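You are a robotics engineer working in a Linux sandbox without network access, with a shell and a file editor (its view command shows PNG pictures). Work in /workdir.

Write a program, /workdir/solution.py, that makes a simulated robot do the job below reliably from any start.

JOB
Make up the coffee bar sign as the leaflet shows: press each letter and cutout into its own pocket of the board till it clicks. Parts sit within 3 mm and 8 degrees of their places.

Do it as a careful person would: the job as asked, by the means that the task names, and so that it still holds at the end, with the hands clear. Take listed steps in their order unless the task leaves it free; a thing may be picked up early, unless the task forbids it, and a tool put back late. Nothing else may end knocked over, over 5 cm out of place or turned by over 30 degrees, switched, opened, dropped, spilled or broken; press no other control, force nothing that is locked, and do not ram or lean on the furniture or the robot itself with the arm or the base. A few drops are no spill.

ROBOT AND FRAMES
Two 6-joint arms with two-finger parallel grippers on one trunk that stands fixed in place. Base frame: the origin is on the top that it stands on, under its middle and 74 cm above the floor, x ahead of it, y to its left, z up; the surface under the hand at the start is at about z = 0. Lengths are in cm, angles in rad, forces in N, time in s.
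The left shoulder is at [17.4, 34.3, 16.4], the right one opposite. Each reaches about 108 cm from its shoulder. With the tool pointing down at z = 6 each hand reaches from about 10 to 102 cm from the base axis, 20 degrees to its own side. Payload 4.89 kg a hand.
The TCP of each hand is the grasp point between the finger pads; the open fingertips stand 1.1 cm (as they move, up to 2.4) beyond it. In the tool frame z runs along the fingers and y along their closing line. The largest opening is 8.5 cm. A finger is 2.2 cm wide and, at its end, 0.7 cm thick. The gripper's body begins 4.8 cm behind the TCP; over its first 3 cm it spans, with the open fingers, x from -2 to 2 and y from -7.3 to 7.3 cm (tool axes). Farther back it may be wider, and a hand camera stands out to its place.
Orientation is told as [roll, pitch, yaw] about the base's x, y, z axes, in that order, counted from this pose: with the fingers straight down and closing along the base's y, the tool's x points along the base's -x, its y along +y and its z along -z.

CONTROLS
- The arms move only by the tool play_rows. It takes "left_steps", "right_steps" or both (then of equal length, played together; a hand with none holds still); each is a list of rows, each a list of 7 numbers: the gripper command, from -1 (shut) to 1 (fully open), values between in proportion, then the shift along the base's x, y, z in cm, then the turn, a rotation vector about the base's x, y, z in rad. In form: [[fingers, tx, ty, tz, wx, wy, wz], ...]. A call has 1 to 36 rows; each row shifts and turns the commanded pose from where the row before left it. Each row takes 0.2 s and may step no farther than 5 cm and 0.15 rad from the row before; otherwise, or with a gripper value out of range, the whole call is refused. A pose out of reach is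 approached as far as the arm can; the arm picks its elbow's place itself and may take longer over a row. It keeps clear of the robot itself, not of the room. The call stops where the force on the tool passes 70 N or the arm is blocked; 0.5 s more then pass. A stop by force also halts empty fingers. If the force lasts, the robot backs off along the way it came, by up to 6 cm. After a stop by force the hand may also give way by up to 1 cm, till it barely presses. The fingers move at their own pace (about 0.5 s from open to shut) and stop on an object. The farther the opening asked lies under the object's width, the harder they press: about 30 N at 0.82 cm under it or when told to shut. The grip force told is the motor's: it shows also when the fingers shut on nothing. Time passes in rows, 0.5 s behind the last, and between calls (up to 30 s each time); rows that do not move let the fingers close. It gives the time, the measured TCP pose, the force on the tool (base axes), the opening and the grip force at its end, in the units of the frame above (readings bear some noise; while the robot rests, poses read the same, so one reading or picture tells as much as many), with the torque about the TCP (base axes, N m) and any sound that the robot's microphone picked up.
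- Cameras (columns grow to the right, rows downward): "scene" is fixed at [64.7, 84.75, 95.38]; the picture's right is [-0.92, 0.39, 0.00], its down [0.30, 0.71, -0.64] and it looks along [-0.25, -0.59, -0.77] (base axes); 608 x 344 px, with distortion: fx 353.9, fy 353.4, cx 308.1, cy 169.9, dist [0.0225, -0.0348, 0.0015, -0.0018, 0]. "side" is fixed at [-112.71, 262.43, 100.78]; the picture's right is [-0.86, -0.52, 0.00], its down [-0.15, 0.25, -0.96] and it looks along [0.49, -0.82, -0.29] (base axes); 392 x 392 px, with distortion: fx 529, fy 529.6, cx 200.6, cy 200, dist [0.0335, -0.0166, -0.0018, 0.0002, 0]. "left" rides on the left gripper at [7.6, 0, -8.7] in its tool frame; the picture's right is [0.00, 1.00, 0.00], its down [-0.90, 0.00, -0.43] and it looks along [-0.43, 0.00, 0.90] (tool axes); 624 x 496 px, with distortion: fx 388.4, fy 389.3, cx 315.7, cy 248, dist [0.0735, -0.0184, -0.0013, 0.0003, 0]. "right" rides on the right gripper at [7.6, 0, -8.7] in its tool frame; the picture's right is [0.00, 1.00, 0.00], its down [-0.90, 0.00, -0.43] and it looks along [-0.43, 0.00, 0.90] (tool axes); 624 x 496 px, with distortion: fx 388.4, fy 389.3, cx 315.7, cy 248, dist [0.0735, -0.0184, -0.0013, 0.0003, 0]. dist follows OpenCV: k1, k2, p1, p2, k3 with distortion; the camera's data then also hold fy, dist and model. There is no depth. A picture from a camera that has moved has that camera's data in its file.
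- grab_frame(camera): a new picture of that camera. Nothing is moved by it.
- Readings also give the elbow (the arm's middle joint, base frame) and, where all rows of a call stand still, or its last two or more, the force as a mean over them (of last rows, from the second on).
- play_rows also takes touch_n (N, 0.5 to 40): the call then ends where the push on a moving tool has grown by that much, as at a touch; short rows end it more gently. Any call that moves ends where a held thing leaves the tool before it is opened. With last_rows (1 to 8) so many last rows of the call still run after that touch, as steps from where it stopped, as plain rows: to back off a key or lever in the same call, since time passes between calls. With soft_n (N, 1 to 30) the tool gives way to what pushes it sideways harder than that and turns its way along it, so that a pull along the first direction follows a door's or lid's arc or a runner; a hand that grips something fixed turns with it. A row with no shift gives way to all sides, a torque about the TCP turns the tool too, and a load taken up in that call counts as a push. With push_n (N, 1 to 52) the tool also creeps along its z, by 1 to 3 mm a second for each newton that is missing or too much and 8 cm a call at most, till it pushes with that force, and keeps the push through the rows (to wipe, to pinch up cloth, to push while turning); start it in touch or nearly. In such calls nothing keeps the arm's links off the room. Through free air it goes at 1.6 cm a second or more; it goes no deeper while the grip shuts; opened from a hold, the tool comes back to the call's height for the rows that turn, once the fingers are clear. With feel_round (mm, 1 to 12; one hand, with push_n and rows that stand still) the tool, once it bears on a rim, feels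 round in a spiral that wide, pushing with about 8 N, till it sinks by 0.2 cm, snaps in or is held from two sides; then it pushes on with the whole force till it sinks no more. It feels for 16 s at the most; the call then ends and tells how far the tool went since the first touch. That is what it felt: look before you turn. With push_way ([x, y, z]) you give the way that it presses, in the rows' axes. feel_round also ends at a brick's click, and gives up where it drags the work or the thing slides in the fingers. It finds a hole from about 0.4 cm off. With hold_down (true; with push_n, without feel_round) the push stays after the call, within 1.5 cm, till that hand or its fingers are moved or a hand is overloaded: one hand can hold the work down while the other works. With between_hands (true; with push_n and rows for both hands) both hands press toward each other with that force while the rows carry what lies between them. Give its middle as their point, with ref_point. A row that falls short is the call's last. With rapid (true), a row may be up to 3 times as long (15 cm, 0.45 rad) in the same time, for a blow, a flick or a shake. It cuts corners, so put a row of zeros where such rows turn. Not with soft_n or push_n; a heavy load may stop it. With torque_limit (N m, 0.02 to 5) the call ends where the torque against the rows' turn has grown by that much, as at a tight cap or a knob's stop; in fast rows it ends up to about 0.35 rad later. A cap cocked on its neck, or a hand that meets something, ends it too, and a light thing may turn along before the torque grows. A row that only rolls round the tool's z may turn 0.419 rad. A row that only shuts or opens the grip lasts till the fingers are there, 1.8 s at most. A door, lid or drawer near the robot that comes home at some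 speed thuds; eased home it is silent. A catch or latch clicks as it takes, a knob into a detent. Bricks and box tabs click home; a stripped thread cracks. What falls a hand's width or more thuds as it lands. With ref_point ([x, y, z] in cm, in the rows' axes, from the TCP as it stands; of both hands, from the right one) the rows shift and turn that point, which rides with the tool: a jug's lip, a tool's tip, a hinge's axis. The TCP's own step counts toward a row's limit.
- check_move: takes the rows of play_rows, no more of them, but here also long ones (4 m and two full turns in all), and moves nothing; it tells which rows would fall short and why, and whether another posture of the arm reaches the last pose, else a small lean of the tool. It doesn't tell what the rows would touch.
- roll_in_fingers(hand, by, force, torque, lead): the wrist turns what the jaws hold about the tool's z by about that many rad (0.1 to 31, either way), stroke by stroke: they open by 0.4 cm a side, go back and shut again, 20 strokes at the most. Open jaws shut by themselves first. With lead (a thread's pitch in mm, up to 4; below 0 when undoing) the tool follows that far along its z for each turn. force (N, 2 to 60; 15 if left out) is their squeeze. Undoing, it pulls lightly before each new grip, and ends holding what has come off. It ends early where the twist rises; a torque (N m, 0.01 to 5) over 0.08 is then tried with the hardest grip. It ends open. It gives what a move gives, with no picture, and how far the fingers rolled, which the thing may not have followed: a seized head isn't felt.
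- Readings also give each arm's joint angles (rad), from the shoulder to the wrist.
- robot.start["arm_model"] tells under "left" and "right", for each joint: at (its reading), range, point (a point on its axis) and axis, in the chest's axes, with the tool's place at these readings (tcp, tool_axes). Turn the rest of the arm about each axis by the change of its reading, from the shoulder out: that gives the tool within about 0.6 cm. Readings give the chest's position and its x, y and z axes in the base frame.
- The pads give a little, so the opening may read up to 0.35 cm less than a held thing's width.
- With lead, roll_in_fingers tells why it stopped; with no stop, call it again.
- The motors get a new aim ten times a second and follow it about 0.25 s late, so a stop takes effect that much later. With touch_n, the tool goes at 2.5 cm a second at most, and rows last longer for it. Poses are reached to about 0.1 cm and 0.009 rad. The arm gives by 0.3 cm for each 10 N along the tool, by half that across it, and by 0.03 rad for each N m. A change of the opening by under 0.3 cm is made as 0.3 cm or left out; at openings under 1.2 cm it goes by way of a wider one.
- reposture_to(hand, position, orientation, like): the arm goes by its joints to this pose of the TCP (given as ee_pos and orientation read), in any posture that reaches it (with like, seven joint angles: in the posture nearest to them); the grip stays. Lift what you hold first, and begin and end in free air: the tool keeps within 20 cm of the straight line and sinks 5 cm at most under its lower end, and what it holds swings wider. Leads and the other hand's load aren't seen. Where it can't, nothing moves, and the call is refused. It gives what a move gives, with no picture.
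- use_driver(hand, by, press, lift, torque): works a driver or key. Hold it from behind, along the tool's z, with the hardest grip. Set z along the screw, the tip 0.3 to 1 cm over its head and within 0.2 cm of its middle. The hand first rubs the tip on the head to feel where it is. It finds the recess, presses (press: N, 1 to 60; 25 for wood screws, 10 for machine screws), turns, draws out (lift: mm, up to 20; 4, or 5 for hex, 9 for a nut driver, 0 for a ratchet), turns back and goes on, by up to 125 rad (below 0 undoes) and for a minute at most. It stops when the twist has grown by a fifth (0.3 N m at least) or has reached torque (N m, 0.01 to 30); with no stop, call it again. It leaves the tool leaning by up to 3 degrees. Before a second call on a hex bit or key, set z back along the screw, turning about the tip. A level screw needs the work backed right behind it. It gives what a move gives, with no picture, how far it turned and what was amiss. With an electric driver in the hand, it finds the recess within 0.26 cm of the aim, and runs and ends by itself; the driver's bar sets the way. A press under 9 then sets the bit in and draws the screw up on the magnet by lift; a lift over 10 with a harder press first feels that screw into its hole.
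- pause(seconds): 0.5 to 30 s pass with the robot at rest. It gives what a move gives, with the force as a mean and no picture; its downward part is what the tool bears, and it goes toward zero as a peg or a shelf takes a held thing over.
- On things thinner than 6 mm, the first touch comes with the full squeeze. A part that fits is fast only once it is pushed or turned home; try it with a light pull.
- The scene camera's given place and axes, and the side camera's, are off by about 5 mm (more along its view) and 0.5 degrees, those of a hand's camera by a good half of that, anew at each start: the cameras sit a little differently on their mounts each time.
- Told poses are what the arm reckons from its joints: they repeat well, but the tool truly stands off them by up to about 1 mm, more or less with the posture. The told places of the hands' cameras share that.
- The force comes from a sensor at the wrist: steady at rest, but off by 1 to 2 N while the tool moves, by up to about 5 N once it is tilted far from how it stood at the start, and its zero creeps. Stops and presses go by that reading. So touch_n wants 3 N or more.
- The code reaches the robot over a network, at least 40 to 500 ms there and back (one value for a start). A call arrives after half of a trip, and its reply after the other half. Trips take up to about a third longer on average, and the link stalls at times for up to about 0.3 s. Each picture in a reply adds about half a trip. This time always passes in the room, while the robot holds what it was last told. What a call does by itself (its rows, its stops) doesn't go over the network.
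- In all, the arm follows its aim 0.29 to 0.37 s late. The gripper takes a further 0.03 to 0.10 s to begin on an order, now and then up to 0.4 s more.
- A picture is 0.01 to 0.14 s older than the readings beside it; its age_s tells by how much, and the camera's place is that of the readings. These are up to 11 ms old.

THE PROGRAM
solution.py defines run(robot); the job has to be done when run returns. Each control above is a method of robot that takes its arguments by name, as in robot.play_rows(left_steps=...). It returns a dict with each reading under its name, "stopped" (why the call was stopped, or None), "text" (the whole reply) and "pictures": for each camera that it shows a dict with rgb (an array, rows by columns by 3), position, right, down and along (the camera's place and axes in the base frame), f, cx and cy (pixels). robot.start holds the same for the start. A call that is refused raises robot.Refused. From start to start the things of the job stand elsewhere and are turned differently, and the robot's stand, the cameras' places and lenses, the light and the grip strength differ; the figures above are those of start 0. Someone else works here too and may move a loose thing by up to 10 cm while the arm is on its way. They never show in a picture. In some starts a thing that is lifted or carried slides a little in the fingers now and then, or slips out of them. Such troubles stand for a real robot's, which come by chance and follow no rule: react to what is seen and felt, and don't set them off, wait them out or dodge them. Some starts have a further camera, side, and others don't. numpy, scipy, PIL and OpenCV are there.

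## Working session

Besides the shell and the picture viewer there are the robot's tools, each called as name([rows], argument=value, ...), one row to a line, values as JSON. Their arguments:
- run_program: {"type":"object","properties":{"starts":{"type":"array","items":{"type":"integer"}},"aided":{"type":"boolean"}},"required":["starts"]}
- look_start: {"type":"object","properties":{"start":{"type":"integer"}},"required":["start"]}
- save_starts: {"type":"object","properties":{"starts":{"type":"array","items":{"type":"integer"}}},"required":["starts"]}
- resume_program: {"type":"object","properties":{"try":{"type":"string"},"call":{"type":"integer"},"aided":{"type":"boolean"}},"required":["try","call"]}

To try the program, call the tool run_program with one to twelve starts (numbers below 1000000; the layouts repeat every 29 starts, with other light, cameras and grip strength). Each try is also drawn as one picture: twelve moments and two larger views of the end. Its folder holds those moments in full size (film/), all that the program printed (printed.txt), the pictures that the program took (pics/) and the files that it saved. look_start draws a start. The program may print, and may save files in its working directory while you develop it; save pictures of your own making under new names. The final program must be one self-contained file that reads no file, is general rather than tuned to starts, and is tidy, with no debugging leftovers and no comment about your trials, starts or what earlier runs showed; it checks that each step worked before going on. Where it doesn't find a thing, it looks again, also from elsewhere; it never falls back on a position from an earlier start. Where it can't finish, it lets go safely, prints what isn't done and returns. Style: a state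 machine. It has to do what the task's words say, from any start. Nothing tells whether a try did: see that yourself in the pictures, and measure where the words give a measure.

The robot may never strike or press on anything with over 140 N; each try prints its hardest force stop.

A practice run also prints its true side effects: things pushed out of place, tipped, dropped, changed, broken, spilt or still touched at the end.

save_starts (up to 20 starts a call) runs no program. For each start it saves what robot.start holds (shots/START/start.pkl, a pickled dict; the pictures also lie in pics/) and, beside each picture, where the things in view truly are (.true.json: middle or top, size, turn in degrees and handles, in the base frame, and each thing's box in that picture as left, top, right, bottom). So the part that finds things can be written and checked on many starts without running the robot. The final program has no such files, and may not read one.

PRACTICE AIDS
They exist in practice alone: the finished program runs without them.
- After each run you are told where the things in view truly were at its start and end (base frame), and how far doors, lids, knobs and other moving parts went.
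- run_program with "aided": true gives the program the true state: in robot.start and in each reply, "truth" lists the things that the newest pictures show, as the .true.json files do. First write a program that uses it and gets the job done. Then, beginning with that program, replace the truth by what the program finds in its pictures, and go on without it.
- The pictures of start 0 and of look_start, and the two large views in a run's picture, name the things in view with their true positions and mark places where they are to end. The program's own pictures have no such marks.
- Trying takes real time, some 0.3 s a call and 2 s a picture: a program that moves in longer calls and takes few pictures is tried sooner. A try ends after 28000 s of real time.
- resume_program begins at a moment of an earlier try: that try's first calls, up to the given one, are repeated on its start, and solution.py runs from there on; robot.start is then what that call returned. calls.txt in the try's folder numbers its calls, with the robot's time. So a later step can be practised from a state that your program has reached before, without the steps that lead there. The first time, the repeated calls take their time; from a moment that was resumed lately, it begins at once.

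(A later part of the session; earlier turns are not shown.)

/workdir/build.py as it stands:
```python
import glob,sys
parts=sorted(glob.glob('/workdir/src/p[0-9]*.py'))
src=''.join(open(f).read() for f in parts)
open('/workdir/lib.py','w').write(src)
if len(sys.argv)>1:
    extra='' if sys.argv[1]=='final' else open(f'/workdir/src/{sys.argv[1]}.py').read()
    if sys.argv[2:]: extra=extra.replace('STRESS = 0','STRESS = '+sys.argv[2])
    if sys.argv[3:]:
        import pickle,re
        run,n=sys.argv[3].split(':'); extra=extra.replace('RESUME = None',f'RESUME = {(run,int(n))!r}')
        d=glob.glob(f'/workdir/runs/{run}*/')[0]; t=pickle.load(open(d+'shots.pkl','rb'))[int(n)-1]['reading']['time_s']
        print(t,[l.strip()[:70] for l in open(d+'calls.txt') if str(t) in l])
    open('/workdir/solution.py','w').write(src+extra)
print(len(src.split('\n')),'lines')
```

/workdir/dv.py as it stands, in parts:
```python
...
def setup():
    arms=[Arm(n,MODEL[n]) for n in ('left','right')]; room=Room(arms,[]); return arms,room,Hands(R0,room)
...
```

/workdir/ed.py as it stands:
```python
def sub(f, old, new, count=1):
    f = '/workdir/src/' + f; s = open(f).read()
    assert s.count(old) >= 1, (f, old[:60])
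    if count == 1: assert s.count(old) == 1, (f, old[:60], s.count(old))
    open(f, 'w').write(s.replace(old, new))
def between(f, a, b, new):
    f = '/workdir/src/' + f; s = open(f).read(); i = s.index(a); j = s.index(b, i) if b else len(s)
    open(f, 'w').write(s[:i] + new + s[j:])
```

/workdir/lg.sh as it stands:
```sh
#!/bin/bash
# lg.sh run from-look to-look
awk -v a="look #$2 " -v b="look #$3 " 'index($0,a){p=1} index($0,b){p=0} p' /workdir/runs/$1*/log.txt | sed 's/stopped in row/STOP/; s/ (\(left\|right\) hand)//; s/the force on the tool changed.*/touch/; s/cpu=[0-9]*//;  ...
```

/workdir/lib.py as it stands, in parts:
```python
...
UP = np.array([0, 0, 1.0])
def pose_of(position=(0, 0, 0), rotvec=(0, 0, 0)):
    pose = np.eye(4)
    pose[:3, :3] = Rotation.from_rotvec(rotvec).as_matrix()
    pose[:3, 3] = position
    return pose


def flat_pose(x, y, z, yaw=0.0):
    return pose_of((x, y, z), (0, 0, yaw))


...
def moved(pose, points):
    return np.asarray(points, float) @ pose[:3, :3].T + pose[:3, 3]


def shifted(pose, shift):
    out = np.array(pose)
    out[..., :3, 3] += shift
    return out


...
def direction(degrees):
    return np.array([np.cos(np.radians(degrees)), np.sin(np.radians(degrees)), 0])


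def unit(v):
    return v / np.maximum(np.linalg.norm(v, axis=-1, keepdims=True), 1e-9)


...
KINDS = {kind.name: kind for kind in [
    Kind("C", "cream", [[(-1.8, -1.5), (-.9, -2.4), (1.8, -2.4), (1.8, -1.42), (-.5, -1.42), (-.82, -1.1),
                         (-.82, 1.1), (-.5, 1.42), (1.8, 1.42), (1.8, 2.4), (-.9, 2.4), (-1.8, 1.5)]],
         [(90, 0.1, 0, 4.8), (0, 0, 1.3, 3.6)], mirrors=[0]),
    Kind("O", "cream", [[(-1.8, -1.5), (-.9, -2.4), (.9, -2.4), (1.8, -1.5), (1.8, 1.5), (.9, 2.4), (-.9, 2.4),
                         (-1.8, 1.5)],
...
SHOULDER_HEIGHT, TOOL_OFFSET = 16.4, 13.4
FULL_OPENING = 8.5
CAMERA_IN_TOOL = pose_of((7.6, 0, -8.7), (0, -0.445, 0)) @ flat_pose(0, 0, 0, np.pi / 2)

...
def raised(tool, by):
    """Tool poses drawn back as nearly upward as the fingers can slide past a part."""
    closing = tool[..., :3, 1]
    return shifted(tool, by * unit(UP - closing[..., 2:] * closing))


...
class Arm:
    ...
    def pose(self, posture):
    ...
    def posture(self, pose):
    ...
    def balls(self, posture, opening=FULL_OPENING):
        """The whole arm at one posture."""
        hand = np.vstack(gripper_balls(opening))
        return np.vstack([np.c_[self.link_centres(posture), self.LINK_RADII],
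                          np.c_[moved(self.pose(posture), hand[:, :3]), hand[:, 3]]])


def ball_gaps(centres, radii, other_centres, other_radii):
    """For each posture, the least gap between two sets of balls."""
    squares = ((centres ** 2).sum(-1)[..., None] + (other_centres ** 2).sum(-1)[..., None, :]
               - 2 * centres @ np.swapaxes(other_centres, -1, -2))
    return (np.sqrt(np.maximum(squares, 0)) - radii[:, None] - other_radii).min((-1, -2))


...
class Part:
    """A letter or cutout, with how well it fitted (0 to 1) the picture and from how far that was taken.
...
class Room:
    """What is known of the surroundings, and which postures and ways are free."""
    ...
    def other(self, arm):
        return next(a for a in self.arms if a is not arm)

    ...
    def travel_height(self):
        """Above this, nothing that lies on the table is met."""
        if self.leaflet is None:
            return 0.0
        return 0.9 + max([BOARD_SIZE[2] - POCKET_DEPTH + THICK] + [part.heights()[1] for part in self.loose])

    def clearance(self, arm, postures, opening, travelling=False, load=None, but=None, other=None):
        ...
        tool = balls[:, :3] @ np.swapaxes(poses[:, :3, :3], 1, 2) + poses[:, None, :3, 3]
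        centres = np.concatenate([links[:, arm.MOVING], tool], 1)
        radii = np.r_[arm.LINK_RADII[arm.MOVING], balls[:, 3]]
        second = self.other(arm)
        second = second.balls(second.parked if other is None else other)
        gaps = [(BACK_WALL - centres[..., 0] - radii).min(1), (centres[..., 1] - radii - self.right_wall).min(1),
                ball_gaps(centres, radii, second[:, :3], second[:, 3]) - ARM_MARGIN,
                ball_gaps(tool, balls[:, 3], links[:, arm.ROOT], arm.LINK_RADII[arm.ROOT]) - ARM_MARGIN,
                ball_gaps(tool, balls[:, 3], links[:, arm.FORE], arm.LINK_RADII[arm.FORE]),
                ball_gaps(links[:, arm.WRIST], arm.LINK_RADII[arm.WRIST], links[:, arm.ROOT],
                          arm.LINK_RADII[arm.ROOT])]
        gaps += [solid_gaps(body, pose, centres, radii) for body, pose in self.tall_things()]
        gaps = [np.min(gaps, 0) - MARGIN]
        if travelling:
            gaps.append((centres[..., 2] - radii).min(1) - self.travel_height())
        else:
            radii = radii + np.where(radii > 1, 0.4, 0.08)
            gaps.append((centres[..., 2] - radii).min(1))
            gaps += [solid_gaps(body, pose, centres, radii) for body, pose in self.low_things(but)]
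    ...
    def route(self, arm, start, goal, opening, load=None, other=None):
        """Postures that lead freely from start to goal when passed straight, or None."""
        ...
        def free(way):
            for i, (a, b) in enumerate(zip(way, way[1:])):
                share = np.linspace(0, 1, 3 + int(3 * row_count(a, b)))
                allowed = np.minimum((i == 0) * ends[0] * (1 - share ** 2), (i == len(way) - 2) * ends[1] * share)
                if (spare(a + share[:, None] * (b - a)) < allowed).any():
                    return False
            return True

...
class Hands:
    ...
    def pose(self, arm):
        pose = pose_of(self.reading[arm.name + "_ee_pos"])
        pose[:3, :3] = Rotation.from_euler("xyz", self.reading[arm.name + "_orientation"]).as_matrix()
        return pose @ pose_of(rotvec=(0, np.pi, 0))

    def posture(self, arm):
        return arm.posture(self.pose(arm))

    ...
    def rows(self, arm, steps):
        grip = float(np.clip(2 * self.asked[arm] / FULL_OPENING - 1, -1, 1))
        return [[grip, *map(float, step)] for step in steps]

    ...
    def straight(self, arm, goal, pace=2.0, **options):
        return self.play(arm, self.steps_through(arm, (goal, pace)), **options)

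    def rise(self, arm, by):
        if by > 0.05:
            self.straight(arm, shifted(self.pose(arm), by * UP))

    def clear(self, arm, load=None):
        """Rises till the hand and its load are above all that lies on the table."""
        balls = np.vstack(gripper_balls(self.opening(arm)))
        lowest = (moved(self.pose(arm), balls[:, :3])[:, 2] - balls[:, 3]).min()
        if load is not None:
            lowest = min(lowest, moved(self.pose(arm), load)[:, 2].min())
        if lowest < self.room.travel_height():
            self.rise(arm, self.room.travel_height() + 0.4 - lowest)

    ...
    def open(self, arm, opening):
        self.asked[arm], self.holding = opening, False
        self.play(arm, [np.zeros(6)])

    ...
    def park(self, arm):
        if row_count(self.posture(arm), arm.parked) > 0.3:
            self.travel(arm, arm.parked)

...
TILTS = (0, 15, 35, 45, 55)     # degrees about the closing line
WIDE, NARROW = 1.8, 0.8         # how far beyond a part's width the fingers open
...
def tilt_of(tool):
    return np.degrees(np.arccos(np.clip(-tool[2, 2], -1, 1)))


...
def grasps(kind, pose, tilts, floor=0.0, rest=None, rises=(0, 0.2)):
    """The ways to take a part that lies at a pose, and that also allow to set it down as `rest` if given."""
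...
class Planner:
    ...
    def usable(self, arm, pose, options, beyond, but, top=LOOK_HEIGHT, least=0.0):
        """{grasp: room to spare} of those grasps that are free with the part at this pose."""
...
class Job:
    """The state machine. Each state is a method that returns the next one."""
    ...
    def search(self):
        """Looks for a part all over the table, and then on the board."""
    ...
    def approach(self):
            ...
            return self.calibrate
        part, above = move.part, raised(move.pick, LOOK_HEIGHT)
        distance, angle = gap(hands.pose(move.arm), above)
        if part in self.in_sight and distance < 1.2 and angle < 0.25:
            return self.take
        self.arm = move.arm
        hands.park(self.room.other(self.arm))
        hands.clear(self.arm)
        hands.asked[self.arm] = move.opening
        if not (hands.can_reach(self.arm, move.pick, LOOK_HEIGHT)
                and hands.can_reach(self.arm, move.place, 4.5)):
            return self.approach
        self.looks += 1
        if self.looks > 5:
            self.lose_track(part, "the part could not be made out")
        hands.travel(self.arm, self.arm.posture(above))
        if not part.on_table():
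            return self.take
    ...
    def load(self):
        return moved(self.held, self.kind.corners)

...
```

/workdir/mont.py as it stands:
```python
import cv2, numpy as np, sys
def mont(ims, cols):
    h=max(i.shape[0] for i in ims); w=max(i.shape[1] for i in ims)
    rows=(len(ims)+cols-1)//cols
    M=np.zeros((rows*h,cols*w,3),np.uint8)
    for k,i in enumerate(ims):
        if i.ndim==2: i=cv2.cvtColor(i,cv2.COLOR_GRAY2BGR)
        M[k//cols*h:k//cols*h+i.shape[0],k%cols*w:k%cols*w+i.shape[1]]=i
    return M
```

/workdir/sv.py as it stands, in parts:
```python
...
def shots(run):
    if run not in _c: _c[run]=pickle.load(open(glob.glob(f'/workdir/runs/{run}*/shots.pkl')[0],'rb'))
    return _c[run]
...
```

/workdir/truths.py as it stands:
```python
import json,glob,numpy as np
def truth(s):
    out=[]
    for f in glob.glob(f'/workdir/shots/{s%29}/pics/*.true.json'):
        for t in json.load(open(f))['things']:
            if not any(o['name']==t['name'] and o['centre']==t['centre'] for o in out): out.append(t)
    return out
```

```bash
cd /workdir && cat src/dev_reach.py t_self.py t_plan.py; sed -n 1,238p src/p1_shapes.py | cut -c1-170
```

```text
def run(robot):
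    import pickle, glob
    S = pickle.load(open(glob.glob('/workdir/runs/023_start195/shots.pkl')[0], 'rb')); e = S[83]
    class Shim:
        start = {**robot.start, **S[0]['start']}
        def __getattr__(self, n, real=robot): return getattr(real, n)
    robot = Shim(); job = Job(robot); hands = job.hands; room = job.room
    room.board, room.leaflet, room.filled = e['board'], e['leaflet'], set(e['filled'])
    for arm in room.arms: hands.park(arm)
    rng = np.random.default_rng(1); res = []
    free = Room(room.arms, []); free.right_wall = -200
    for arm in room.arms:
        hands.open(arm, 5.0)
    for k in range(1400):
        arm = room.arms[k % 2]
        while True:
            c = [room.arms[0].base, room.arms[1].base, np.zeros(3)][rng.choice(3, p=[.42, .42, .16])]
            p = c + rng.uniform(8, 26) * direction(rng.uniform(-110, 110)) + rng.choice([2.5, 3, 5, 10]) * UP
            tilt = np.radians(rng.choice([0, 15, 35, 45, 55])) * rng.choice([-1, 1])
            tool = flat_pose(*p, rng.uniform(0, 2 * np.pi)) @ pose_of(rotvec=(0, np.pi + tilt, 0))
            goal = arm.posture(tool)
            if not arm.in_reach(goal): continue
            sp = free.clearance(arm, goal[None], 5.0, True)[0]
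            if not -4 < sp < 1.2 or tool[2, 3] < 2: continue
            near = goal + rng.normal(size=(200, 6)) * (0.15, 5, 5, 0.15, 0.15, 0.1)
            cl = np.array(free.clearance(arm, near, 5.0, True)); ok = np.nonzero(cl > min(3, cl.max() - 0.01))[0]
            if cl.max() < 1.5: continue
            begin = near[ok[row_count(goal, near[ok]).argmin()]]
            way = free.route(arm, hands.posture(arm), begin, 5.0, other=hands.posture(room.other(arm)))
            if way is not None and len(way) <= 3: break
        pre = np.vstack([np.linspace(a, b, 7)[1:] for a, b in zip(way, way[1:])])
        postures = np.vstack([pre, np.linspace(begin, goal + 0.3 * (goal - begin), 25)[1:]])
        poses = [hands.pose(arm), *arm.pose(postures)]
        try: t = robot.check_move(**{arm.name + "_steps": hands.rows(arm, map(step_between, poses, poses[1:]))})['text']
        except robot.Refused as r: continue
        res.append((arm.name, postures, len(pre), t))
    pickle.dump(dict(res=res, now={a.name: hands.posture(a) for a in room.arms}), open('probe.pkl', 'wb'))
from dv import *
import re,collections
np.set_printoptions(legacy='1.25',suppress=True)
D=pickle.load(open('runs/026_start195/probe.pkl','rb')); arms,room,hands=setup(); A={a.name:a for a in arms}
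good=[];bad=[];why=collections.Counter()
for name,P,npre,t in D['res']:
    m=re.search(r"fall short: row ([\d, ]+)",t)
    if not m: good+=[(name,p) for p in P[npre:]]; why['ok']+=1; continue
    first=int(re.findall(r'\d+',m[1])[0])-1
    r=re.search(r'\(row \d+: ([^;]*)',t)[1]; why[r+(' pre' if first<npre else '')]+=1
    if first<npre: continue
    good+=[(name,p) for p in P[npre:first]]
    bad.append((name,P[first],r,P[first-1]))
def groups(name,p):
    arm=A[name]; oth=room.other(arm); B=arm.balls(p,5.0); O=oth.balls(D['now'][oth.name])
    G=lambda X,C:(np.linalg.norm(X[:,None,:3]-C[None,:,:3],axis=-1)-X[:,None,3]-C[None,:,3])
    def mn(X,C,oa,oc): d=G(X,C); i,j=np.unravel_index(d.argmin(),d.shape); return (round(d.min(),1),int(i+oa),int(j+oc))
    ms=[((moved(np.eye(4),B[3:,:3])@s.planes[:,:3].T+s.planes[:,3]).max(1)-B[3:,3]) for s in MAST]; ms=np.array(ms).T; i,j=np.unravel_index(ms.argmin(),ms.shape)
    return dict(own=mn(B[22:],B[:11],22,0),other=mn(B[3:],O,3,0),fore=mn(B[27:],B[14:22],27,14),mast=(round(ms.min(),1),int(i+3),int(j)))
if __name__=='__main__':
    print(why,len(good),len(bad))
    rows=collections.defaultdict(list)
    for name,p,r,_ in bad:
        if 'body' not in r and 'other' not in r: continue
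        g=groups(name,p); k=min(g,key=lambda k:g[k][0]); rows[(r[-12:],k,)+g[k][1:]].append(g[k][0])
    for k in sorted(rows,key=lambda k:(k[0],k[1],k[2])): 
        v=np.array(rows[k])
        if len(v)>2 or v.max()>2: print(k,len(v),np.percentile(v,[0,50,100]).round(1))
    print(np.vstack(gripper_balls(5.0)).round(1).tolist()[24:])
from dv import *
import time,sys
def scene(s,rng):
    arms,room,hands=setup(); board,parts=true_parts(s); room.board=board; room.loose=parts
    for k in range(1000):
        L=flat_pose(rng.uniform(51,60),board[1,3]+rng.uniform(-16,16),0,rng.uniform(-.27,.27))
        pts=np.vstack([p.pose[:3,3] for p in parts]+list(moved(board,BOARD.corners)))
        if (moved(inverse(L),pts)@LEAFLET.planes[:,:3].T+LEAFLET.planes[:,3]).max(1).min()>4-k/300: break
    room.leaflet=L
    room.right_wall=min(board[1,3]-70,min(p.pose[1,3] for p in parts)-26)
    return arms,room
if __name__=='__main__':
  rng=np.random.default_rng(int(sys.argv[1]))
  for s in (map(int,sys.argv[2:]) if sys.argv[2:] else range(29)):
    arms,room=scene(s,rng); pl=Planner(room); now={a:a.parked for a in arms}; out=[]; t0=time.time()
    for i,(kind,_,_) in enumerate(POCKETS):
        txt=kind.name[:2]+':'
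        again=kind.name=='saucer'
        for n in range(9):
            parts=[p for p in room.loose if p.kind is kind]
            if not parts: txt+='-'; break
            t=time.time(); m=pl.plan(i,parts,now); t=time.time()-t
            if m is None: txt+='FAIL' if pl.seatings(i) else 'NOSEAT'; break
            a=m.arm; tilt=lambda P: round(np.degrees(np.arccos(-P[2,2].clip(-1,1))))
            place=m.place
            txt+=a.name[0].upper()+(f'{tilt(m.pick)}/{tilt(place)}' if tilt(m.pick) or tilt(place) else '')+('n' if m.opening<m.grasp.width+1 else '')+(f'w{m.grasp.width}' if m.grasp.width!=kind.grips[0].width else '')+(f'({t:.0f}s)' if t>2 else '')
            up=lambda P,h: a.posture(shifted(P,h*UP))
            if room.route(a,now[a],up(m.pick,7),m.opening) is None: txt+='!way1'
            load=moved(inverse(m.grasp.tool),kind.corners); H=room.travel_height()+.3
            lo=lambda P: H-moved(P,kind.corners)[:,2].min()
            room.loose.remove(m.part)
            if room.route(a,up(m.pick,lo(m.part.pose)),up(place,lo(m.goal)),m.grasp.width,load) is None: txt+='!way2'
            b=room.other(a)
            if room.route(a,up(place,4),a.parked,8.5) is None: txt+='!way3'
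            now={a:up(place,4),b:b.parked}
            if m.pocket is not None:
                if not pl.pressings(i,now): txt+='NOPRESS'
                if not again: break
                again=False; room.loose.append(Part(kind,seat_pose(room.board,i)@kind.mirrors[0],face_known=True)); txt+=' | '; continue
            room.loose.append(m.part.at(kind.settled(m.goal))); pl.used_spots.append(m.goal[:3,3]*(1,1,0)); txt+='>'
        room.filled.add(i); out.append(txt)
    print(s,' '.join(o for o in out if o.split(':',1)[1] not in('L','R','-')),f'{time.time()-t0:.0f}s',flush=True)


# ---------------------------------------------------------------- the kit

THICK = 1.9                     # of every letter and cutout
BOARD_SIZE = (31.0, 23.0, 1.8)
POCKET_DEPTH = 0.5
POCKET_PLAY = 0.08


def bounding_planes(corners):
    """Planes (normal, offset) round a convex body; the largest gives a lower bound of a distance."""
    cube = np.array([d for d in itertools.product((-1, 0, 1), repeat=3) if any(d)], float)
    normals = np.vstack([ConvexHull(corners).equations[:, :3], unit(cube)])
    normals = unit(np.unique(normals.round(4), axis=0))
    return np.c_[normals, -(corners @ normals.T).max(0)]


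def lifted(ring, z):
    return np.c_[ring, np.full(len(ring), z)]


def outward(ring):
    """The outward normal of each side of a counter-clockwise ring."""
    along = unit(np.roll(ring, -1, 0) - ring)
    return np.c_[along[:, 1], -along[:, 0]]


def grown(ring, by):
    after = outward(ring)
    before = np.roll(after, 1, 0)
    return ring + by * (before + after) / (1 + (before * after).sum(1))[:, None]


def along_ring(ring, spacing, trim=0.1):
    """Points spread over a ring's sides, each with its side's number."""
    points, sides = [], []
    for i, (a, b) in enumerate(zip(ring, np.roll(ring, -1, 0))):
        length = np.linalg.norm(b - a)
        count = max(1, round((length - 2 * trim) / spacing))
        share = (trim + (np.arange(count) + 0.5) / count * (length - 2 * trim)) / length
        points.append(a + share[:, None] * (b - a))
        sides += [i] * count
    return np.vstack(points), np.array(sides)


class Prism:
    """A flat body: an outline with holes, `thick` high, its origin in the middle."""

    CELL = 0.04

    def __init__(self, rings, thick):
        self.rings = [np.array(ring, float) for ring in rings]
        self.half = thick / 2
        self.corners = np.vstack([lifted(self.rings[0], z) for z in (self.half, -self.half)])
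        self.radius = np.linalg.norm(self.corners, axis=1).max()
        self.planes = bounding_planes(self.corners)
        size = int(2 * self.radius / self.CELL) + 2
        self.face = np.zeros((size, size), np.uint8)
        cv2.fillPoly(self.face, [np.int32((ring + self.radius) / self.CELL) for ring in self.rings], 1)

    def contains(self, points):
        cell = np.clip((points[..., :2] + self.radius) / self.CELL, 0, len(self.face) - 1).astype(int)
        return (self.face[cell[..., 1], cell[..., 0]] > 0) & (np.abs(points[..., 2]) < self.half)


class Grip:
    """Where the pads can take a part: their closing line, and the points that each of them would touch."""

    def __init__(self, surface, axis, centre, width, cost):
        self.axis, self.centre, self.width, self.cost = axis, np.array(centre, float), width, cost
        self.contacts = [surface[np.abs((surface - centre) @ axis - half) < 0.06] for half in (width / 2, -width / 2)]


class Kind(Prism):
    """A sort of part. Its grips are given as (closing direction in degrees, x, y, width), the best first.
    `mirrors` are the directions about which it can be turned over and still look the same; it clicks
    only face up, though."""

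    def __init__(self, name, colour, rings, grips, mirrors=(), half_turn=False):
        super().__init__(rings, THICK)
        self.name, self.colour = name, colour
        self.turns = [np.eye(4)] + [flat_pose(0, 0, 0, np.pi)] * half_turn
        self.mirrors = [pose_of(rotvec=np.pi * direction(degrees)) for degrees in mirrors]
        self.symmetries = self.turns + self.mirrors
        outline = np.vstack([self.rings[0], along_ring(self.rings[0], 0.3)[0]])
        surface = np.vstack([lifted(outline, z) for z in np.linspace(-self.half, self.half, 11)])
        self.grips = [Grip(surface, direction(degrees), (x, y, 0), width, 8 * rank)
                      for rank, (degrees, x, y, width) in enumerate(grips)] + [Grip(surface, UP, (0, 0, 0), THICK, 0)]
        self.rests = self._resting_poses()
        slim = np.ptp(self.rings[0][:, 1]) < THICK
        self.usual_rests = [self.rests[0], self.rests[-1]] if slim else self.rests[:1]
        self.all_rests = self.alike(self.rests)
        self.edges = self._edge_samples()

    def _resting_poses(self):
        """The ways in which it can lie on z = 0 that look different, face up first."""
        rows, cols = np.nonzero(self.face)
        weight = np.array([cols.mean(), rows.mean()]) * self.CELL - self.radius
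        hull = self.rings[0][ConvexHull(self.rings[0]).vertices]
        downs = [-UP, UP]
        for a, b, normal in zip(hull, np.roll(hull, -1, 0), outward(hull)):
            along = unit(b - a)
            if min((weight - a) @ along, (b - weight) @ along) > 0.1 * (a - weight) @ normal:
                downs.append(np.r_[normal, 0])
        rests = []
        for down in downs:
            if any(-rest[2, :3] @ turn[:3, :3] @ down > 0.999 for rest in rests for turn in self.symmetries):
                continue
            axis = np.cross(UP, down) if down[2] == 0 else direction(0)
            rests.append(pose_of((0, 0, (self.corners @ down).max()), axis * np.arccos(-down[2])))
        return rests

    def _edge_samples(self):
        """Rows of (point, direction, normal of one face, normal of the other) along the sharp edges."""
        rows = []
        for ring in self.rings:
            normal = lifted(outward(ring), 0)
            points, sides = along_ring(ring, 0.22)
            for up in (UP, -UP):
                rows += [(p, np.cross(up, normal[i]), up, normal[i])
                         for p, i in zip(lifted(points, up[2] * self.half), sides)]
            for corner, before, after in zip(ring, np.roll(normal, 1, 0), normal):
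                if np.cross(before, after)[2] > 0:
                    rows += [(np.r_[corner, z], UP, before, after) for z in np.linspace(-0.75, 0.75, 7)]
        return np.array(rows, float)

    def alike(self, rests):
        """These resting poses and those that look the same but have another side down."""
        return list({tuple((rest @ turn)[2, :3].round(2)): rest @ turn
                     for rest in rests for turn in self.symmetries}.values())

    def nearest(self, pose, to):
        """Of the poses that look like this one, that which is turned least from another."""
        return max((pose @ turn for turn in self.symmetries), key=lambda p: (p[:3, :3] * to[:3, :3]).sum())

    def gap(self, a, b):
        return gap(self.nearest(a, b), b)

    def rests_near(self, pose):
        return sorted(self.all_rests, key=lambda rest: -rest[2, :3] @ pose[2, :3])

    def settled(self, pose):
        """The nearest pose in which it lies on the table."""
        rest = self.rests_near(pose)[0]
        turn = pose[:3, :3] @ rest[:3, :3].T
        return flat_pose(*pose[:2, 3], 0, np.arctan2(turn[1, 0] - turn[0, 1], turn[0, 0] + turn[1, 1])) @ rest


def ellipse(a, b, degrees, corners=16):
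    t = np.arange(corners) * 2 * np.pi / corners
    return moved(flat_pose(0, 0, 0, np.radians(degrees)), np.c_[a * np.cos(t), b * np.sin(t), 0 * t])[:, :2]


KINDS = {kind.name: kind for kind in [
    Kind("C", "cream", [[(-1.8, -1.5), (-.9, -2.4), (1.8, -2.4), (1.8, -1.42), (-.5, -1.42), (-.82, -1.1),
                         (-.82, 1.1), (-.5, 1.42), (1.8, 1.42), (1.8, 2.4), (-.9, 2.4), (-1.8, 1.5)]],
         [(90, 0.1, 0, 4.8), (0, 0, 1.3, 3.6)], mirrors=[0]),
    Kind("O", "cream", [[(-1.8, -1.5), (-.9, -2.4), (.9, -2.4), (1.8, -1.5), (1.8, 1.5), (.9, 2.4), (-.9, 2.4),
                         (-1.8, 1.5)],
                        [(-.82, -1.1), (-.82, 1.1), (-.5, 1.42), (.5, 1.42), (.82, 1.1), (.82, -1.1), (.5, -1.42),
                         (-.5, -1.42)]],
         [(90, 0, 0, 4.8), (0, 0, 0, 3.6)], mirrors=[0, 90], half_turn=True),
    Kind("F", "cream", [[(-1.8, -2.4), (-.82, -2.4), (-.82, -.48), (1.2, -.48), (1.2, .48), (-.82, .48),
                         (-.82, 1.42), (1.8, 1.42), (1.8, 2.4), (-1.8, 2.4)]],
         [(90, -0.9, 0, 4.8), (0, 0, 1.4, 3.6), (0, -1.31, -1.75, 0.98)]),
    Kind("E", "cream", [[(-1.8, -2.4), (1.8, -2.4), (1.8, -1.42), (-.82, -1.42), (-.82, -.48), (1.2, -.48),
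                         (1.2, .48), (-.82, .48), (-.82, 1.42), (1.8, 1.42), (1.8, 2.4), (-1.8, 2.4)]],
         [(90, -0.2, 0, 4.8), (0, 0, 1.4, 3.6)], mirrors=[0]),
    Kind("B", "yellow", [[(-1.8, -2.4), (1, -2.4), (1.8, -1.6), (1.8, -.55), (1.3, .05), (1.7, .6), (1.7, 1.7),
                          (1, 2.4), (-1.8, 2.4)],
                         [(-.82, -1.44), (-.82, -.48), (.75, -.48), (.75, -1.44)],
                         [(-.82, .48), (-.82, 1.44), (.75, 1.44), (.75, .48)]],
         [(90, -0.2, 0, 4.8), (0, 0, -0.7, 3.6)]),
    Kind("A", "yellow", [[(-1.8, -2.4), (-.82, -2.4), (-.82, -1), (.82, -1), (.82, -2.4), (1.8, -2.4), (1.8, 1.4),
                          (.8, 2.4), (-.8, 2.4), (-1.8, 1.4)],
                         [(-.82, 0), (-.82, 1.05), (-.42, 1.44), (.42, 1.44), (.82, 1.05), (.82, 0)]],
         [(90, 0, 0, 4.8), (0, 0, 0, 3.6)], mirrors=[90]),
    Kind("R", "yellow", [[(-1.8, -2.4), (-.82, -2.4), (-.82, -.5), (-.08, -.5), (.72, -2.4), (1.76, -2.4),
                          (.98, -.42), (1.8, .3), (1.8, 1.6), (1, 2.4), (-1.8, 2.4)],
                         [(-.82, .48), (-.82, 1.44), (.85, 1.44), (.85, .48)]],
         [(90, -0.7, 0, 4.8), (0, 0, 0.6, 3.6)]),
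    Kind("cup", "red", [[(-2.9, 1.9), (-2.75, -.4), (-2.25, -1.4), (-1.5, -1.9), (.3, -1.9), (.95, -1.45),
                         (1.25, -.8), (2.3, -.7), (2.9, -.1), (2.9, .85), (2.4, 1.4), (1.66, 1.4), (1.68, 1.9)],
                        [(1.55, -.15), (1.55, .8), (2.1, .8), (2.35, .55), (2.35, .15), (2.1, -.15)]],
         [(90, -0.5, 0, 3.8), (3.7, 0.05, 0.6, 5.72)]),
    Kind("saucer", "red", [[(-2.8, .6), (-2.55, -.05), (-1.8, -.6), (1.8, -.6), (2.55, -.05), (2.8, .6)]],
         [(90, 0, 0, 1.2), (0, 0, 0.3, 5.6)], mirrors=[90]),
    Kind("steam", "blue", [[(-.78, -.72), (-.17, -1.8), (.55, -1.38), (.18, -.7), (.78, .72), (.17, 1.8),
                            (-.55, 1.38), (-.18, .7)]],
         [(84.6, 0, 0, 3.62), (-6.2, 0, 0, 1.4)], half_turn=True),
    Kind("bean", "brown", [ellipse(1.8, 1.25, 30)],
         [(120, 0, 0, 2.5), (30, 0, 0, 3.6)], mirrors=[30, 120], half_turn=True),
]}

# The pockets (kind, x, y on the board) in the order of the leaflet's steps.
POCKETS = [(KINDS[name], x, y) for name, x, y in [
    ("C", -11.5, 7.2), ("O", -6.9, 7.2), ("F", -2.3, 7.2),
    ("F", 2.3, 7.2), ("E", 6.9, 7.2), ("E", 11.5, 7.2),
    ("B", -11.5, -0.4), ("A", -6.9, -0.4), ("R", -2.3, -0.4),
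    ("saucer", 8.2, -9.1), ("cup", 8.81, -5.8),
    ("steam", 5.5, 0), ("steam", 8.2, 0), ("steam", 10.9, 0),
    ("bean", -10, -7.3), ("bean", -4, -7.3)]]
POCKET_RIMS = [grown(kind.rings[0], POCKET_PLAY) + (x, y) for kind, x, y in POCKETS]
BOARD = Prism([np.array([(-1, -1), (1, -1), (1, 1), (-1, 1)]) * BOARD_SIZE[:2] / 2], BOARD_SIZE[2])


def seat_pose(board, pocket):
    """Where a part lies once it has clicked into that pocket."""
    _, x, y = POCKETS[pocket]
    return board @ pose_of((x, y, BOARD.half - POCKET_DEPTH + THICK / 2))


class Solid:
    """A convex obstacle."""

    def __init__(self, corners):
        self.corners = np.array(corners, float)
        self.radius = np.linalg.norm(self.corners, axis=1).max()
        self.planes = bounding_planes(self.corners)


# The leaflet leans on a prop. Its origin is the middle of the foot edge; x points away from the reader.
LEAFLET_WIDTH, LEAFLET_LENGTH, LEAFLET_LEAN = 42.6, 30.4, np.radians(30)
LEAFLET = Solid([(x, y, z) for y in (-LEAFLET_WIDTH / 2, LEAFLET_WIDTH / 2) for x, z in
                 [(0, 0), (LEAFLET_LENGTH * np.sin(LEAFLET_LEAN), LEAFLET_LENGTH * np.cos(LEAFLET_LEAN)), (19.5, 0)]])
# Its nine pictures as (brightness, corners in cm from the middle of the foot edge); the paper is 1.
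LEAFLET_PICTURES = [(0.3 if shift < 0 else 0.6, np.array([(-4.05, 19.8), (3, 18.55), (4.1, 23.2), (-2.9, 24.7)]) + (shift, 0))
                    for shift in (-13.35, 0, 13.35)] + [
    (0.6, [(-17.8, 11.1), (-10.2, 9.8), (-9.1, 14.8), (-16.7, 16)]), (0.6, [(-6.6, 11.1), (2.6, 9.6), (4.3, 16.2), (-6.6, 16.2)]),
    (0.6, [(6.9, 9.5), (16.1, 9.5), (17.6, 15.7), (6.9, 16.2)]), (0.6, [(-16.9, 2.3), (-6.7, 0.8), (-6.7, 7.4), (-15.7, 7.3)]),
    (0.3, [(-5.3, 2.7), (4, 1.1), (5.5, 7.1), (-3.9, 8.7)]), (0.3, [(8.9, 1.1), (18.1, 1.1), (18.1, 7.9), (8.9, 7.9)])]

# The robot's mast between the arms: foot, plate and pole.
MAST = [Solid(np.vstack([lifted(ellipse(r, r, 0), z) for r, z in ((5.3, 0), (5.3, 4.4), (4.5, 8.6))])),
        Solid(list(itertools.product((-11, 7.5), (-2.8, 2.8), (8.5, 10.7)))),
        Solid([(x - 0.19 * h, y, 10 + h) for x in (-3.5, 2) for y in (-2, 2) for h in (0, 90)])]
CAMERA_BODY = Solid(list(itertools.product((-4, 4), repeat=3)))
```

```bash
cd /workdir && cat > src/dev_reach.py <<'EOF'
def run(robot):
    import pickle, glob
    S = pickle.load(open(glob.glob('/workdir/runs/023_start195/shots.pkl')[0], 'rb')); e = S[83]
    class Shim:
        start = {**robot.start, **S[0]['start']}
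        def __getattr__(self, n, real=robot): return getattr(real, n)
    robot = Shim(); job = Job(robot); hands = job.hands; room = job.room
    room.board, room.leaflet, room.filled = e['board'], e['leaflet'], set(e['filled'])
    for arm in room.arms: hands.park(arm)
    arm = room.arms[0]; free = Room(room.arms, []); free.right_wall = -200
    for actual in (8.5, 2.0):
        hands.open(arm, actual)
        for asked in (8.5, 5, 2.0):
            hands.asked[arm] = asked; out = []
            for bearing, yaw in ((-40, 90), (-40, 45), (-40, 0), (0, 90), (0, 45), (0, 0)):
                rs = np.arange(22, 8, -0.5)
                tools = np.array([flat_pose(*(arm.base + r * direction(bearing) + 2.5 * UP), np.radians(bearing + yaw + 180)) @ pose_of(rotvec=(0, np.pi, 0)) for r in rs])
                way = free.route(arm, hands.posture(arm), arm.posture(tools[0]), 5.0, other=hands.posture(room.other(arm)))
                if way is None: out.append(None); continue
                pre = np.vstack([np.linspace(a, b, 4)[1:] for a, b in zip(way, way[1:])])
                poses = [hands.pose(arm), *arm.pose(pre), *tools[1:]]
                t = robot.check_move(**{arm.name + "_steps": hands.rows(arm, map(step_between, poses, poses[1:]))})['text']
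                m = re.search(r"fall short: row (\d+)", t)
                out.append(float(rs[int(m[1]) - len(pre)]) if m else 0)
            print(actual, asked, out)
    print(t)
EOF
python build.py dev_reach
```

```text
2187 lines
```

resume_program(try="023_start195", call=381)

```text
start 195: the program crashed; ended at 568 s after 3 calls; force stops 0; side effects: none; picture: runs/027_start195/film.png
truly, at the start (base frame, cm): sign board middle [29.2, 1.7, 0.9], turned 176.0 degrees; cream c letter middle [22.7, 43.3, 1.0], turned -13.0 degrees; cream o letter middle [16.9, -23.3, 1.0], turned 118.0 degrees; cream f letter middle [26.9, -41.4, 1.0], turned 97.0 degrees; cream f letter middle [24.4, 30.8, 1.0], turned 123.0 degrees; cream e letter middle [49.9, 41.9, 1.0], turned 92.0 degrees; cream e letter middle [41.5, 38.0, 1.0], turned 95.0 degrees; yellow b letter middle [36.4, -33.6, 1.0], turned -165.0 degrees; yellow a letter middle [45.2, -37.8, 1.0], turned 61.0 degrees; yellow r letter middle [29.4, -33.9, 1.0], turned -166.0 degrees; cup cutout middle [37.9, 22.3, 1.0], turned -32.0 degrees; saucer cutout middle [50.1, 29.4, 0.6], turned -60.0 degrees; steam cutout middle [52.9, -21.4, 1.0], turned 71.0 degrees; steam cutout middle [51.8, -28.7, 1.0], turned 113.0 degrees; steam cutout middle [30.3, 17.9, 1.0], turned -148.0 degrees; bean cutout middle [14.9, 34.1, 1.0], turned -23.0 degrees
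truly, at the end (base frame, cm): sign board middle [29.2, 1.6, 0.9], turned 175.0 degrees; cream c letter middle [40.1, -6.5, 2.3], turned 176.0 degrees; cream o letter middle [35.5, -6.2, 2.3], turned 176.0 degrees; cream f letter middle [26.4, -5.4, 2.3], turned 175.0 degrees; cream f letter middle [31.0, -5.8, 2.3], turned 175.0 degrees; cream e letter middle [17.2, -4.7, 2.3], turned 175.0 degrees; cream e letter middle [21.8, -5.1, 2.3], turned 176.0 degrees; yellow b letter middle [40.7, 1.1, 2.3], turned 175.0 degrees; yellow a letter middle [36.1, 1.4, 2.3], turned 176.0 degrees; yellow r letter middle [31.6, 1.8, 2.3], turned 175.0 degrees; cup cutout middle [20.9, 8.0, 2.3], turned 176.0 degrees; saucer cutout middle [21.8, 11.3, 2.3], turned 176.0 degrees; steam cutout middle [18.4, 2.4, 2.3], turned -4.0 degrees; steam cutout middle [21.1, 2.2, 2.3], turned 176.0 degrees; steam cutout middle [23.7, 2.0, 2.3], turned 176.0 degrees; bean cutout middle [14.9, 34.1, 1.0], turned -23.0 degrees
8.5 8.5 [None, None, None, None, None, None]
8.5 5 [None, None, None, None, None, None]
8.5 2.0 [None, None, None, None, None, None]
2.0 8.5 [None, None, None, None, None, None]
2.0 5 [None, None, None, None, None, None]
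2.0 2.0 [None, None, None, None, None, None]
Traceback (most recent call last):
  File "solution.py", line 2212, in run
    print(t)
          ^
UnboundLocalError: cannot access local variable 't' where it is not associated with a value
```

```bash
cd /workdir && python - <<'EOF'
s=open('src/dev_reach.py').read()
s=s.replace("arm = room.arms[0]; free","arm = room.arms[1]; foot = room.arms[0].base; free").replace("arm.base + r *","foot + r *").replace("(0, 90), (0, 45), (0, 0))","(-70, 90), (-70, 45), (-70, 0))").replace("    print(t)\n","")
open('src/dev_reach.py','w').write(s)
EOF
python build.py dev_reach
```

```text
2187 lines
```

resume_program(try="023_start195", call=381)

```text
start 195: the program ran to its end; ended at 570 s after 21 calls; force stops 0; side effects: none; picture: runs/028_start195/film.png
truly, at the start (base frame, cm): sign board middle [29.2, 1.7, 0.9], turned 176.0 degrees; cream c letter middle [22.7, 43.3, 1.0], turned -13.0 degrees; cream o letter middle [16.9, -23.3, 1.0], turned 118.0 degrees; cream f letter middle [26.9, -41.4, 1.0], turned 97.0 degrees; cream f letter middle [24.4, 30.8, 1.0], turned 123.0 degrees; cream e letter middle [49.9, 41.9, 1.0], turned 92.0 degrees; cream e letter middle [41.5, 38.0, 1.0], turned 95.0 degrees; yellow b letter middle [36.4, -33.6, 1.0], turned -165.0 degrees; yellow a letter middle [45.2, -37.8, 1.0], turned 61.0 degrees; yellow r letter middle [29.4, -33.9, 1.0], turned -166.0 degrees; cup cutout middle [37.9, 22.3, 1.0], turned -32.0 degrees; saucer cutout middle [50.1, 29.4, 0.6], turned -60.0 degrees; steam cutout middle [52.9, -21.4, 1.0], turned 71.0 degrees; steam cutout middle [51.8, -28.7, 1.0], turned 113.0 degrees; steam cutout middle [30.3, 17.9, 1.0], turned -148.0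 degrees; bean cutout middle [14.9, 34.1, 1.0], turned -23.0 degrees
truly, at the end (base frame, cm): sign board middle [29.2, 1.6, 0.9], turned 175.0 degrees; cream c letter middle [40.1, -6.5, 2.3], turned 176.0 degrees; cream o letter middle [35.5, -6.2, 2.3], turned 176.0 degrees; cream f letter middle [26.4, -5.4, 2.3], turned 175.0 degrees; cream f letter middle [31.0, -5.8, 2.3], turned 175.0 degrees; cream e letter middle [17.2, -4.7, 2.3], turned 175.0 degrees; cream e letter middle [21.8, -5.1, 2.3], turned 176.0 degrees; yellow b letter middle [40.7, 1.1, 2.3], turned 175.0 degrees; yellow a letter middle [36.1, 1.4, 2.3], turned 176.0 degrees; yellow r letter middle [31.6, 1.8, 2.3], turned 175.0 degrees; cup cutout middle [20.9, 8.0, 2.3], turned 176.0 degrees; saucer cutout middle [21.8, 11.3, 2.3], turned 176.0 degrees; steam cutout middle [18.4, 2.4, 2.3], turned -4.0 degrees; steam cutout middle [21.1, 2.2, 2.3], turned 176.0 degrees; steam cutout middle [23.7, 2.0, 2.3], turned 176.0 degrees; bean cutout middle [14.9, 34.1, 1.0], turned -23.0 degrees
8.5 8.5 [17.0, 17.0, 16.0, None, None, None]
8.5 5 [17.0, 17.0, 16.0, None, None, None]
8.5 2.0 [17.0, 17.0, 16.0, None, None, None]
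2.0 8.5 [16.5, 17.0, 15.5, None, None, None]
2.0 5 [16.5, 17.0, 15.5, None, None, None]
2.0 2.0 [16.5, 17.0, 15.5, None, None, None]
```

```bash
cd /workdir && python - <<'EOF'
import pickle,numpy as np
B=np.array([[*(lambda s:(s['arm_model']['left']['point'][0][:2]+s['arm_model']['right']['point'][0][:2]+list(s['chest position'])))(pickle.load(open(f'shots/{i}/start.pkl','rb')))] for i in range(0,69)])
print(B.min(0),B.max(0))
EOF
cat dv.py | head -60; grep -n "raised(" src/p*.py | cut -c1-150
```

```text
[ 6.000e+00  4.200e+01  6.000e+00 -4.200e+01 -3.000e-02 -3.000e-02
  1.638e+01] [ 6.000e+00  4.200e+01  6.000e+00 -4.200e+01  3.000e-02  2.000e-02
  1.643e+01]
import pickle,glob,numpy as np,cv2
from lib import *
from mont import mont
from truths import truth
MODEL=pickle.load(open('/workdir/shots/3/start.pkl','rb'))['arm_model']
class R0: start={}
def setup():
    arms=[Arm(n,MODEL[n]) for n in ('left','right')]; room=Room(arms,[]); return arms,room,Hands(R0,room)
def mkview(hands,entry):
    name,pic,reading=entry[:3]; hands.reading=reading
    return hands.look([a for a in hands.room.arms if a.name==name][0],pic)
def bgr(v,mask=True):
    im=v.rgb[...,::-1].copy()
    if mask: cv2.drawContours(im,cv2.findContours(v.hidden,cv2.RETR_LIST,cv2.CHAIN_APPROX_NONE)[0],-1,(0,255,0),1)
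    return im
def true_parts(s):
    out=[]
    for t in truth(s):
        n=t['name'].split()
        if n[1]=='board': board=flat_pose(*t['centre'],np.radians(t['yaw'])); continue
        k=KINDS[n[1].upper() if n[2:]==['letter'] else n[0]]
        P=flat_pose(*t['centre'][:2],0,np.radians(t['yaw']))@(k.rests[-1] if t['tilt']>45 else k.rests[0])
        if not any(np.linalg.norm(p.pose[:2,3]-P[:2,3])<1 for p in out): out.append(Part(k,P))
    return board,out
src/p2_arm.py:16:def raised(tool, by):
src/p6_hands.py:121:        way = self.way_to(arm, arm.posture(raised(tool, rise)))
src/p8_plan.py:95:                postures = arm.posture(raised(tools[free], rise))
src/p8_plan.py:252:            postures = arm.posture(np.array([raised(tool, rise) for rise in (0.3, 2)]))
src/p9_job.py:252:        part, above = move.part, raised(move.pick, LOOK_HEIGHT)
src/p9_job.py:290:        if hands.play(arm, hands.steps_through(arm, (raised(move.pick, 4), 0.5), (move.pick, 0.5)), touch_n=6):
src/p9_job.py:291:            hands.straight(arm, raised(hands.pose(arm), 3))
src/p9_job.py:320:        if not hands.straight(arm, raised(start, 1.5), 0.1, touch_n=8):
src/p9_job.py:441:            hands.travel(self.arm, self.arm.posture(raised(tool, 2)))
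src/p9_job.py:443:            hands.straight(self.arm, raised(tool, -0.4), 0.15, touch_n=4)
src/p9_job.py:476:        hands.straight(arm, raised(hands.pose(arm), 3))
```

```bash
cd /workdir && cp -r src src_v3 && python - <<'EOF'
from ed import *
sub('p2_arm.py','''def raised(tool, by):
    """Tool poses drawn back as nearly upward as the fingers can slide past a part."""
    closing = tool[..., :3, 1]
    return shifted(tool, by * unit(UP - closing[..., 2:] * closing))
''','''def raised(tool, by):
    """Tool poses drawn back by a height, as nearly upward as the fingers can slide past a part.
    Beside an arm's foot, which bulges out above the table, they are drawn back along the fingers."""
    closing, along, tcp = tool[..., :3, 1], tool[..., :3, 2], tool[..., None, :3, 3]
    beside = np.linalg.norm((tcp - FEET)[..., :2], axis=-1).min(-1, keepdims=True) < FOOT_RADIUS + 6
    way = np.where(beside, -along * SL + (1 - SL) * (UP - closing[..., 2:] * closing), UP - closing[..., 2:] * closing)
    return shifted(tool, by * way / np.maximum(way[..., 2:], 0.5))
''')
sub('p2_arm.py','''FULL_OPENING = 8.5
''','''SL = 1.0
FEET, FOOT_RADIUS = np.array([(6, 42, 5.2), (6, -42, 5.2)]), 9.3    # balls that the robot keeps its hands out of
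FULL_OPENING = 8.5
''')
sub('p3_room.py','''                ball_gaps(tool, balls[:, 3], links[:, arm.FORE], arm.LINK_RADII[arm.FORE]),
''','''                ball_gaps(tool, balls[:, 3], links[:, arm.FORE], arm.LINK_RADII[arm.FORE]),
                ball_gaps(tool, balls[:, 3], FEET, FOOT_RADIUS),
''')
sub('p6_hands.py','''            self.rise(arm, self.room.travel_height() + 0.4 - lowest)''','''            self.straight(arm, raised(self.pose(arm), self.room.travel_height() + 0.4 - lowest))''')
sub('p9_job.py','''        hands.asked[self.arm] = move.opening
        if not (hands.can_reach''','''        hands.open(self.arm, move.opening)
        if not (hands.can_reach''')
EOF
python build.py
cat > t_foot.py <<'EOF'
from dv import *
import lib,time,sys,collections
arms,room,hands=setup(); room.board=flat_pose(29,0,0.9,3.1); room.leaflet=flat_pose(55,0,0); room.right_wall=-75
rng=np.random.default_rng(0); cases=[]
while len(cases)<int(sys.argv[1]):
    k=list(KINDS.values())[rng.integers(11)]; side=rng.choice([1,-1]); b=rng.uniform(-75,60); r=rng.uniform(11.5,15)
    P=flat_pose(*(np.array([6,42,0])+r*direction(b))*(1,side,1),rng.uniform(0,6.3))@(k.rests[-1] if k.name=='saucer' else k.rests[0])
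    e=np.linalg.norm(moved(P,k.corners)[:,:2]-(6,42*side),axis=1).min()
    if r-k.radius*0.95>9.6 and e>10.2 and P[0,3]>11: cases.append((k,P,r,b,side))
now={a:a.parked for a in arms}
for sl in map(float,sys.argv[2:]):
    lib.SL=sl; out=[]; t0=time.time()
    for k,P,r,b,side in cases:
        part=Part(k,P); room.loose=[part]; pl=Planner(room)
        options=grasps(k,P,TILTS)
        best=max([(s,round(tilt_of(P@g.tool)),a.side*side) for a in arms for g,s in pl.usable(a,P,options,NARROW,part,least=-2).items()],default=(-9,))
        out.append(best[0])
        if best[0]<0 and sl==1: print(k.name,round(r,1),round(b),np.round(best,2))
    print('SL',sl,np.mean(np.array(out)>0),np.mean(np.array(out)>-.3),np.mean(np.array(out)>.3),time.time()-t0)
EOF
python t_foot.py 120 0 0.5 1
```

```text
2193 lines
SL 0.0 0.9916666666666667 0.9916666666666667 0.975 7.859480619430542
SL 0.5 0.9916666666666667 0.9916666666666667 0.9916666666666667 7.895545721054077
bean 14.8 59 [-0.53 55.    1.  ]
B 13.0 58 [-1.05 35.    1.  ]
SL 1.0 0.9833333333333333 0.9833333333333333 0.9833333333333333 7.7038633823394775
```

```bash
cd /workdir && cat > t_foot2.py <<'EOF'
from dv import *
import lib,time,sys,collections
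arms,room,hands=setup(); room.board=flat_pose(29,0,0.9,3.1); room.leaflet=flat_pose(55,0,0); room.right_wall=-75
k=KINDS['bean']
for sl in (0,.3,.5,.7,1):
    lib.SL=sl; out=[]
    for yaw in [-23]+list(range(0,180,15)):
        P=flat_pose(14.9,34.1,0,np.radians(yaw))@k.rests[0]
        part=Part(k,P); room.loose=[part]; pl=Planner(room)
        options=grasps(k,P,TILTS)
        best=max([(s,round(tilt_of(P@g.tool)),a.name[0],g.width) for a in arms for g,s in pl.usable(a,P,options,NARROW,part,least=-2).items()],default=(-9,))
        out.append(f'{best[0]:.2f}'+''.join(map(str,best[1:3])))
    print(sl,*out)
EOF
python t_foot2.py
```

```text
0 -0.1155r 0.3735l 0.5735l 0.4345l 0.1735r -0.1155l 0.2535l 0.4345l 0.5735l 0.5135l 0.3735r 0.0655r -0.1135l
0.3 0.1945r 0.5735l 0.5735l 0.5735l 0.3735l 0.1945l 0.4345l 0.5735l 0.5735l 0.5735l 0.5435r 0.3735r 0.3235l
0.5 0.2345r 0.5735l 0.5735l 0.5735l 0.3735l 0.2345l 0.4345l 0.5735l 0.5735l 0.5735l 0.5735r 0.3735r 0.3235l
0.7 0.2345r 0.5735l 0.5735l 0.5735l 0.3735l 0.2345l 0.4345l 0.5735l 0.5735l 0.5735l 0.5735r 0.3735r 0.3235l
1 0.2345r 0.5735l 0.5735l 0.5735l 0.3735l 0.2345l 0.4345l 0.5735l 0.5735l 0.5735l 0.5735r 0.3735r 0.3235l
```

```bash
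cd /workdir && python - <<'EOF'
from ed import *
sub('p2_arm.py','''    way = np.where(beside, -along * SL + (1 - SL) * (UP - closing[..., 2:] * closing), UP - closing[..., 2:] * closing)
''','''    way = UP - closing[..., 2:] * closing - beside * along
''')
sub('p2_arm.py','SL = 1.0\n','')
sub('p2_arm.py','they are drawn back along the fingers."""','the way leans with the fingers."""')
EOF
python build.py dev_log 0 023_start195:83; ./lg.sh 023_start195 82 84 170 | head -30
```

```text
552.6 ['372 552.6 s play_rows', '373 552.6 s grab_frame']
2192 lines
   look #82 left
      fit_held [-0.007,0.001,-0.003,0.002,-0.001,0.005]
      fit_board [0.022,-0.108,0.009,-0.001,-0.001,-0.001] 0.84 166
insert [14 bean] 
   play l n=5 {'touch_n': 6} t=526.1 at [39.86,8.03,5.98] F=[-0.7,-0.7,0.4] op=2.45 off [0.008,-0.034,1.371,0.001,0.002,-0.002]  
   play l n=14 {'touch_n': 4} t=528.6 at [39.88,8.04,5.01] F=[-0.4,-0.5,0.8] op=2.45 off [0.028,-0.024,0.401,0.001,0.002,-0.002] STOP 9: touch
   play l n=3  t=529.9 at [40.01,8.12,5.68] F=[-0.4,-0.5,-0.1] op=2.45 off [0.158,0.056,1.071,0.001,0.002,-0.002]  
   play l n=11 {'touch_n': 4} t=531.9 at [39.98,8.11,5.04] F=[-0.4,-0.5,0.3] op=2.45 off [0.128,0.046,0.431,0.001,0.002,-0.002] STOP 7: touch
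   play l n=3  t=533.1 at [39.78,8.05,5.79] F=[-0.4,-0.2,-0.3] op=2.45 off [-0.072,-0.014,1.181,-0.001,0.001,0.006]  
   play l n=12 {'touch_n': 4} t=535.3 at [39.8,8.05,4.97] F=[0.2,-0.3,0.3] op=2.45 off [-0.052,-0.014,0.361,-0.001,0.001,0.006] STOP 8: touch
   play l n=6 {'push_n': 8.0,'push_way': [0,0,-1]} t=537.2 at [39.85,8.05,4.71] F=[-1.4,1.0,8.3] op=2.45 off [-0.002,-0.014,0.101,-0.002,0.0,0.006]  
press [14 bean] 
   play l n=6 {'push_n': 22.0,'push_way': [0,0,-1]} t=539.0 at [39.84,8.08,4.25] F=[-1.3,4.9,17.4] op=2.45 off [-0.012,0.016,-0.359,0.002,-0.003,0.004]  snap
   play l n=1  t=539.9 at [39.84,8.09,4.25] F=[-1.6,3.9,9.4] op=2.45 off [-0.012,0.026,-0.359,-0.001,-0.003,0.002]  
   play l n=1  t=540.8 at [39.81,8.07,4.25] F=[1.9,1.5,3.9] op=2.45 off [-0.042,0.006,-0.359,-0.002,-0.004,0.002]  
release [14 bean] 
   play l n=1  t=542.2 at [39.81,8.07,4.24] F=[-0.2,-0.6,0.5] op=3.31  
   play l n=2  t=543.3 at [39.78,8.09,6.75] F=[-0.8,-0.6,-0.1] op=3.31  
choose [14 bean] 
approach [15 bean] 
   play l n=12  t=546.7 at [43.95,28.57,52.02] F=[-1.7,-1.1,0.7] op=3.31  
   BARRED right [16.4,34.24,2.62] [1.07,71.78,2.62,0.5,-0.63,-2.32]
approach [15 bean] 
   BARRED right [16.4,34.24,2.62] [1.07,71.78,2.62,0.5,-0.63,0.83]
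approach [15 bean] 
   BARRED left [16.64,34.26,2.37] [0.24,8.47,2.37,0.95,0.14,-0.1]
approach [15 bean] 
   play r n=20  t=552.6 at [16.59,34.24,9.35] F=[-2.7,-1.0,0.3] op=4.28  
look_below [15 bean] 
   look #83 right
```

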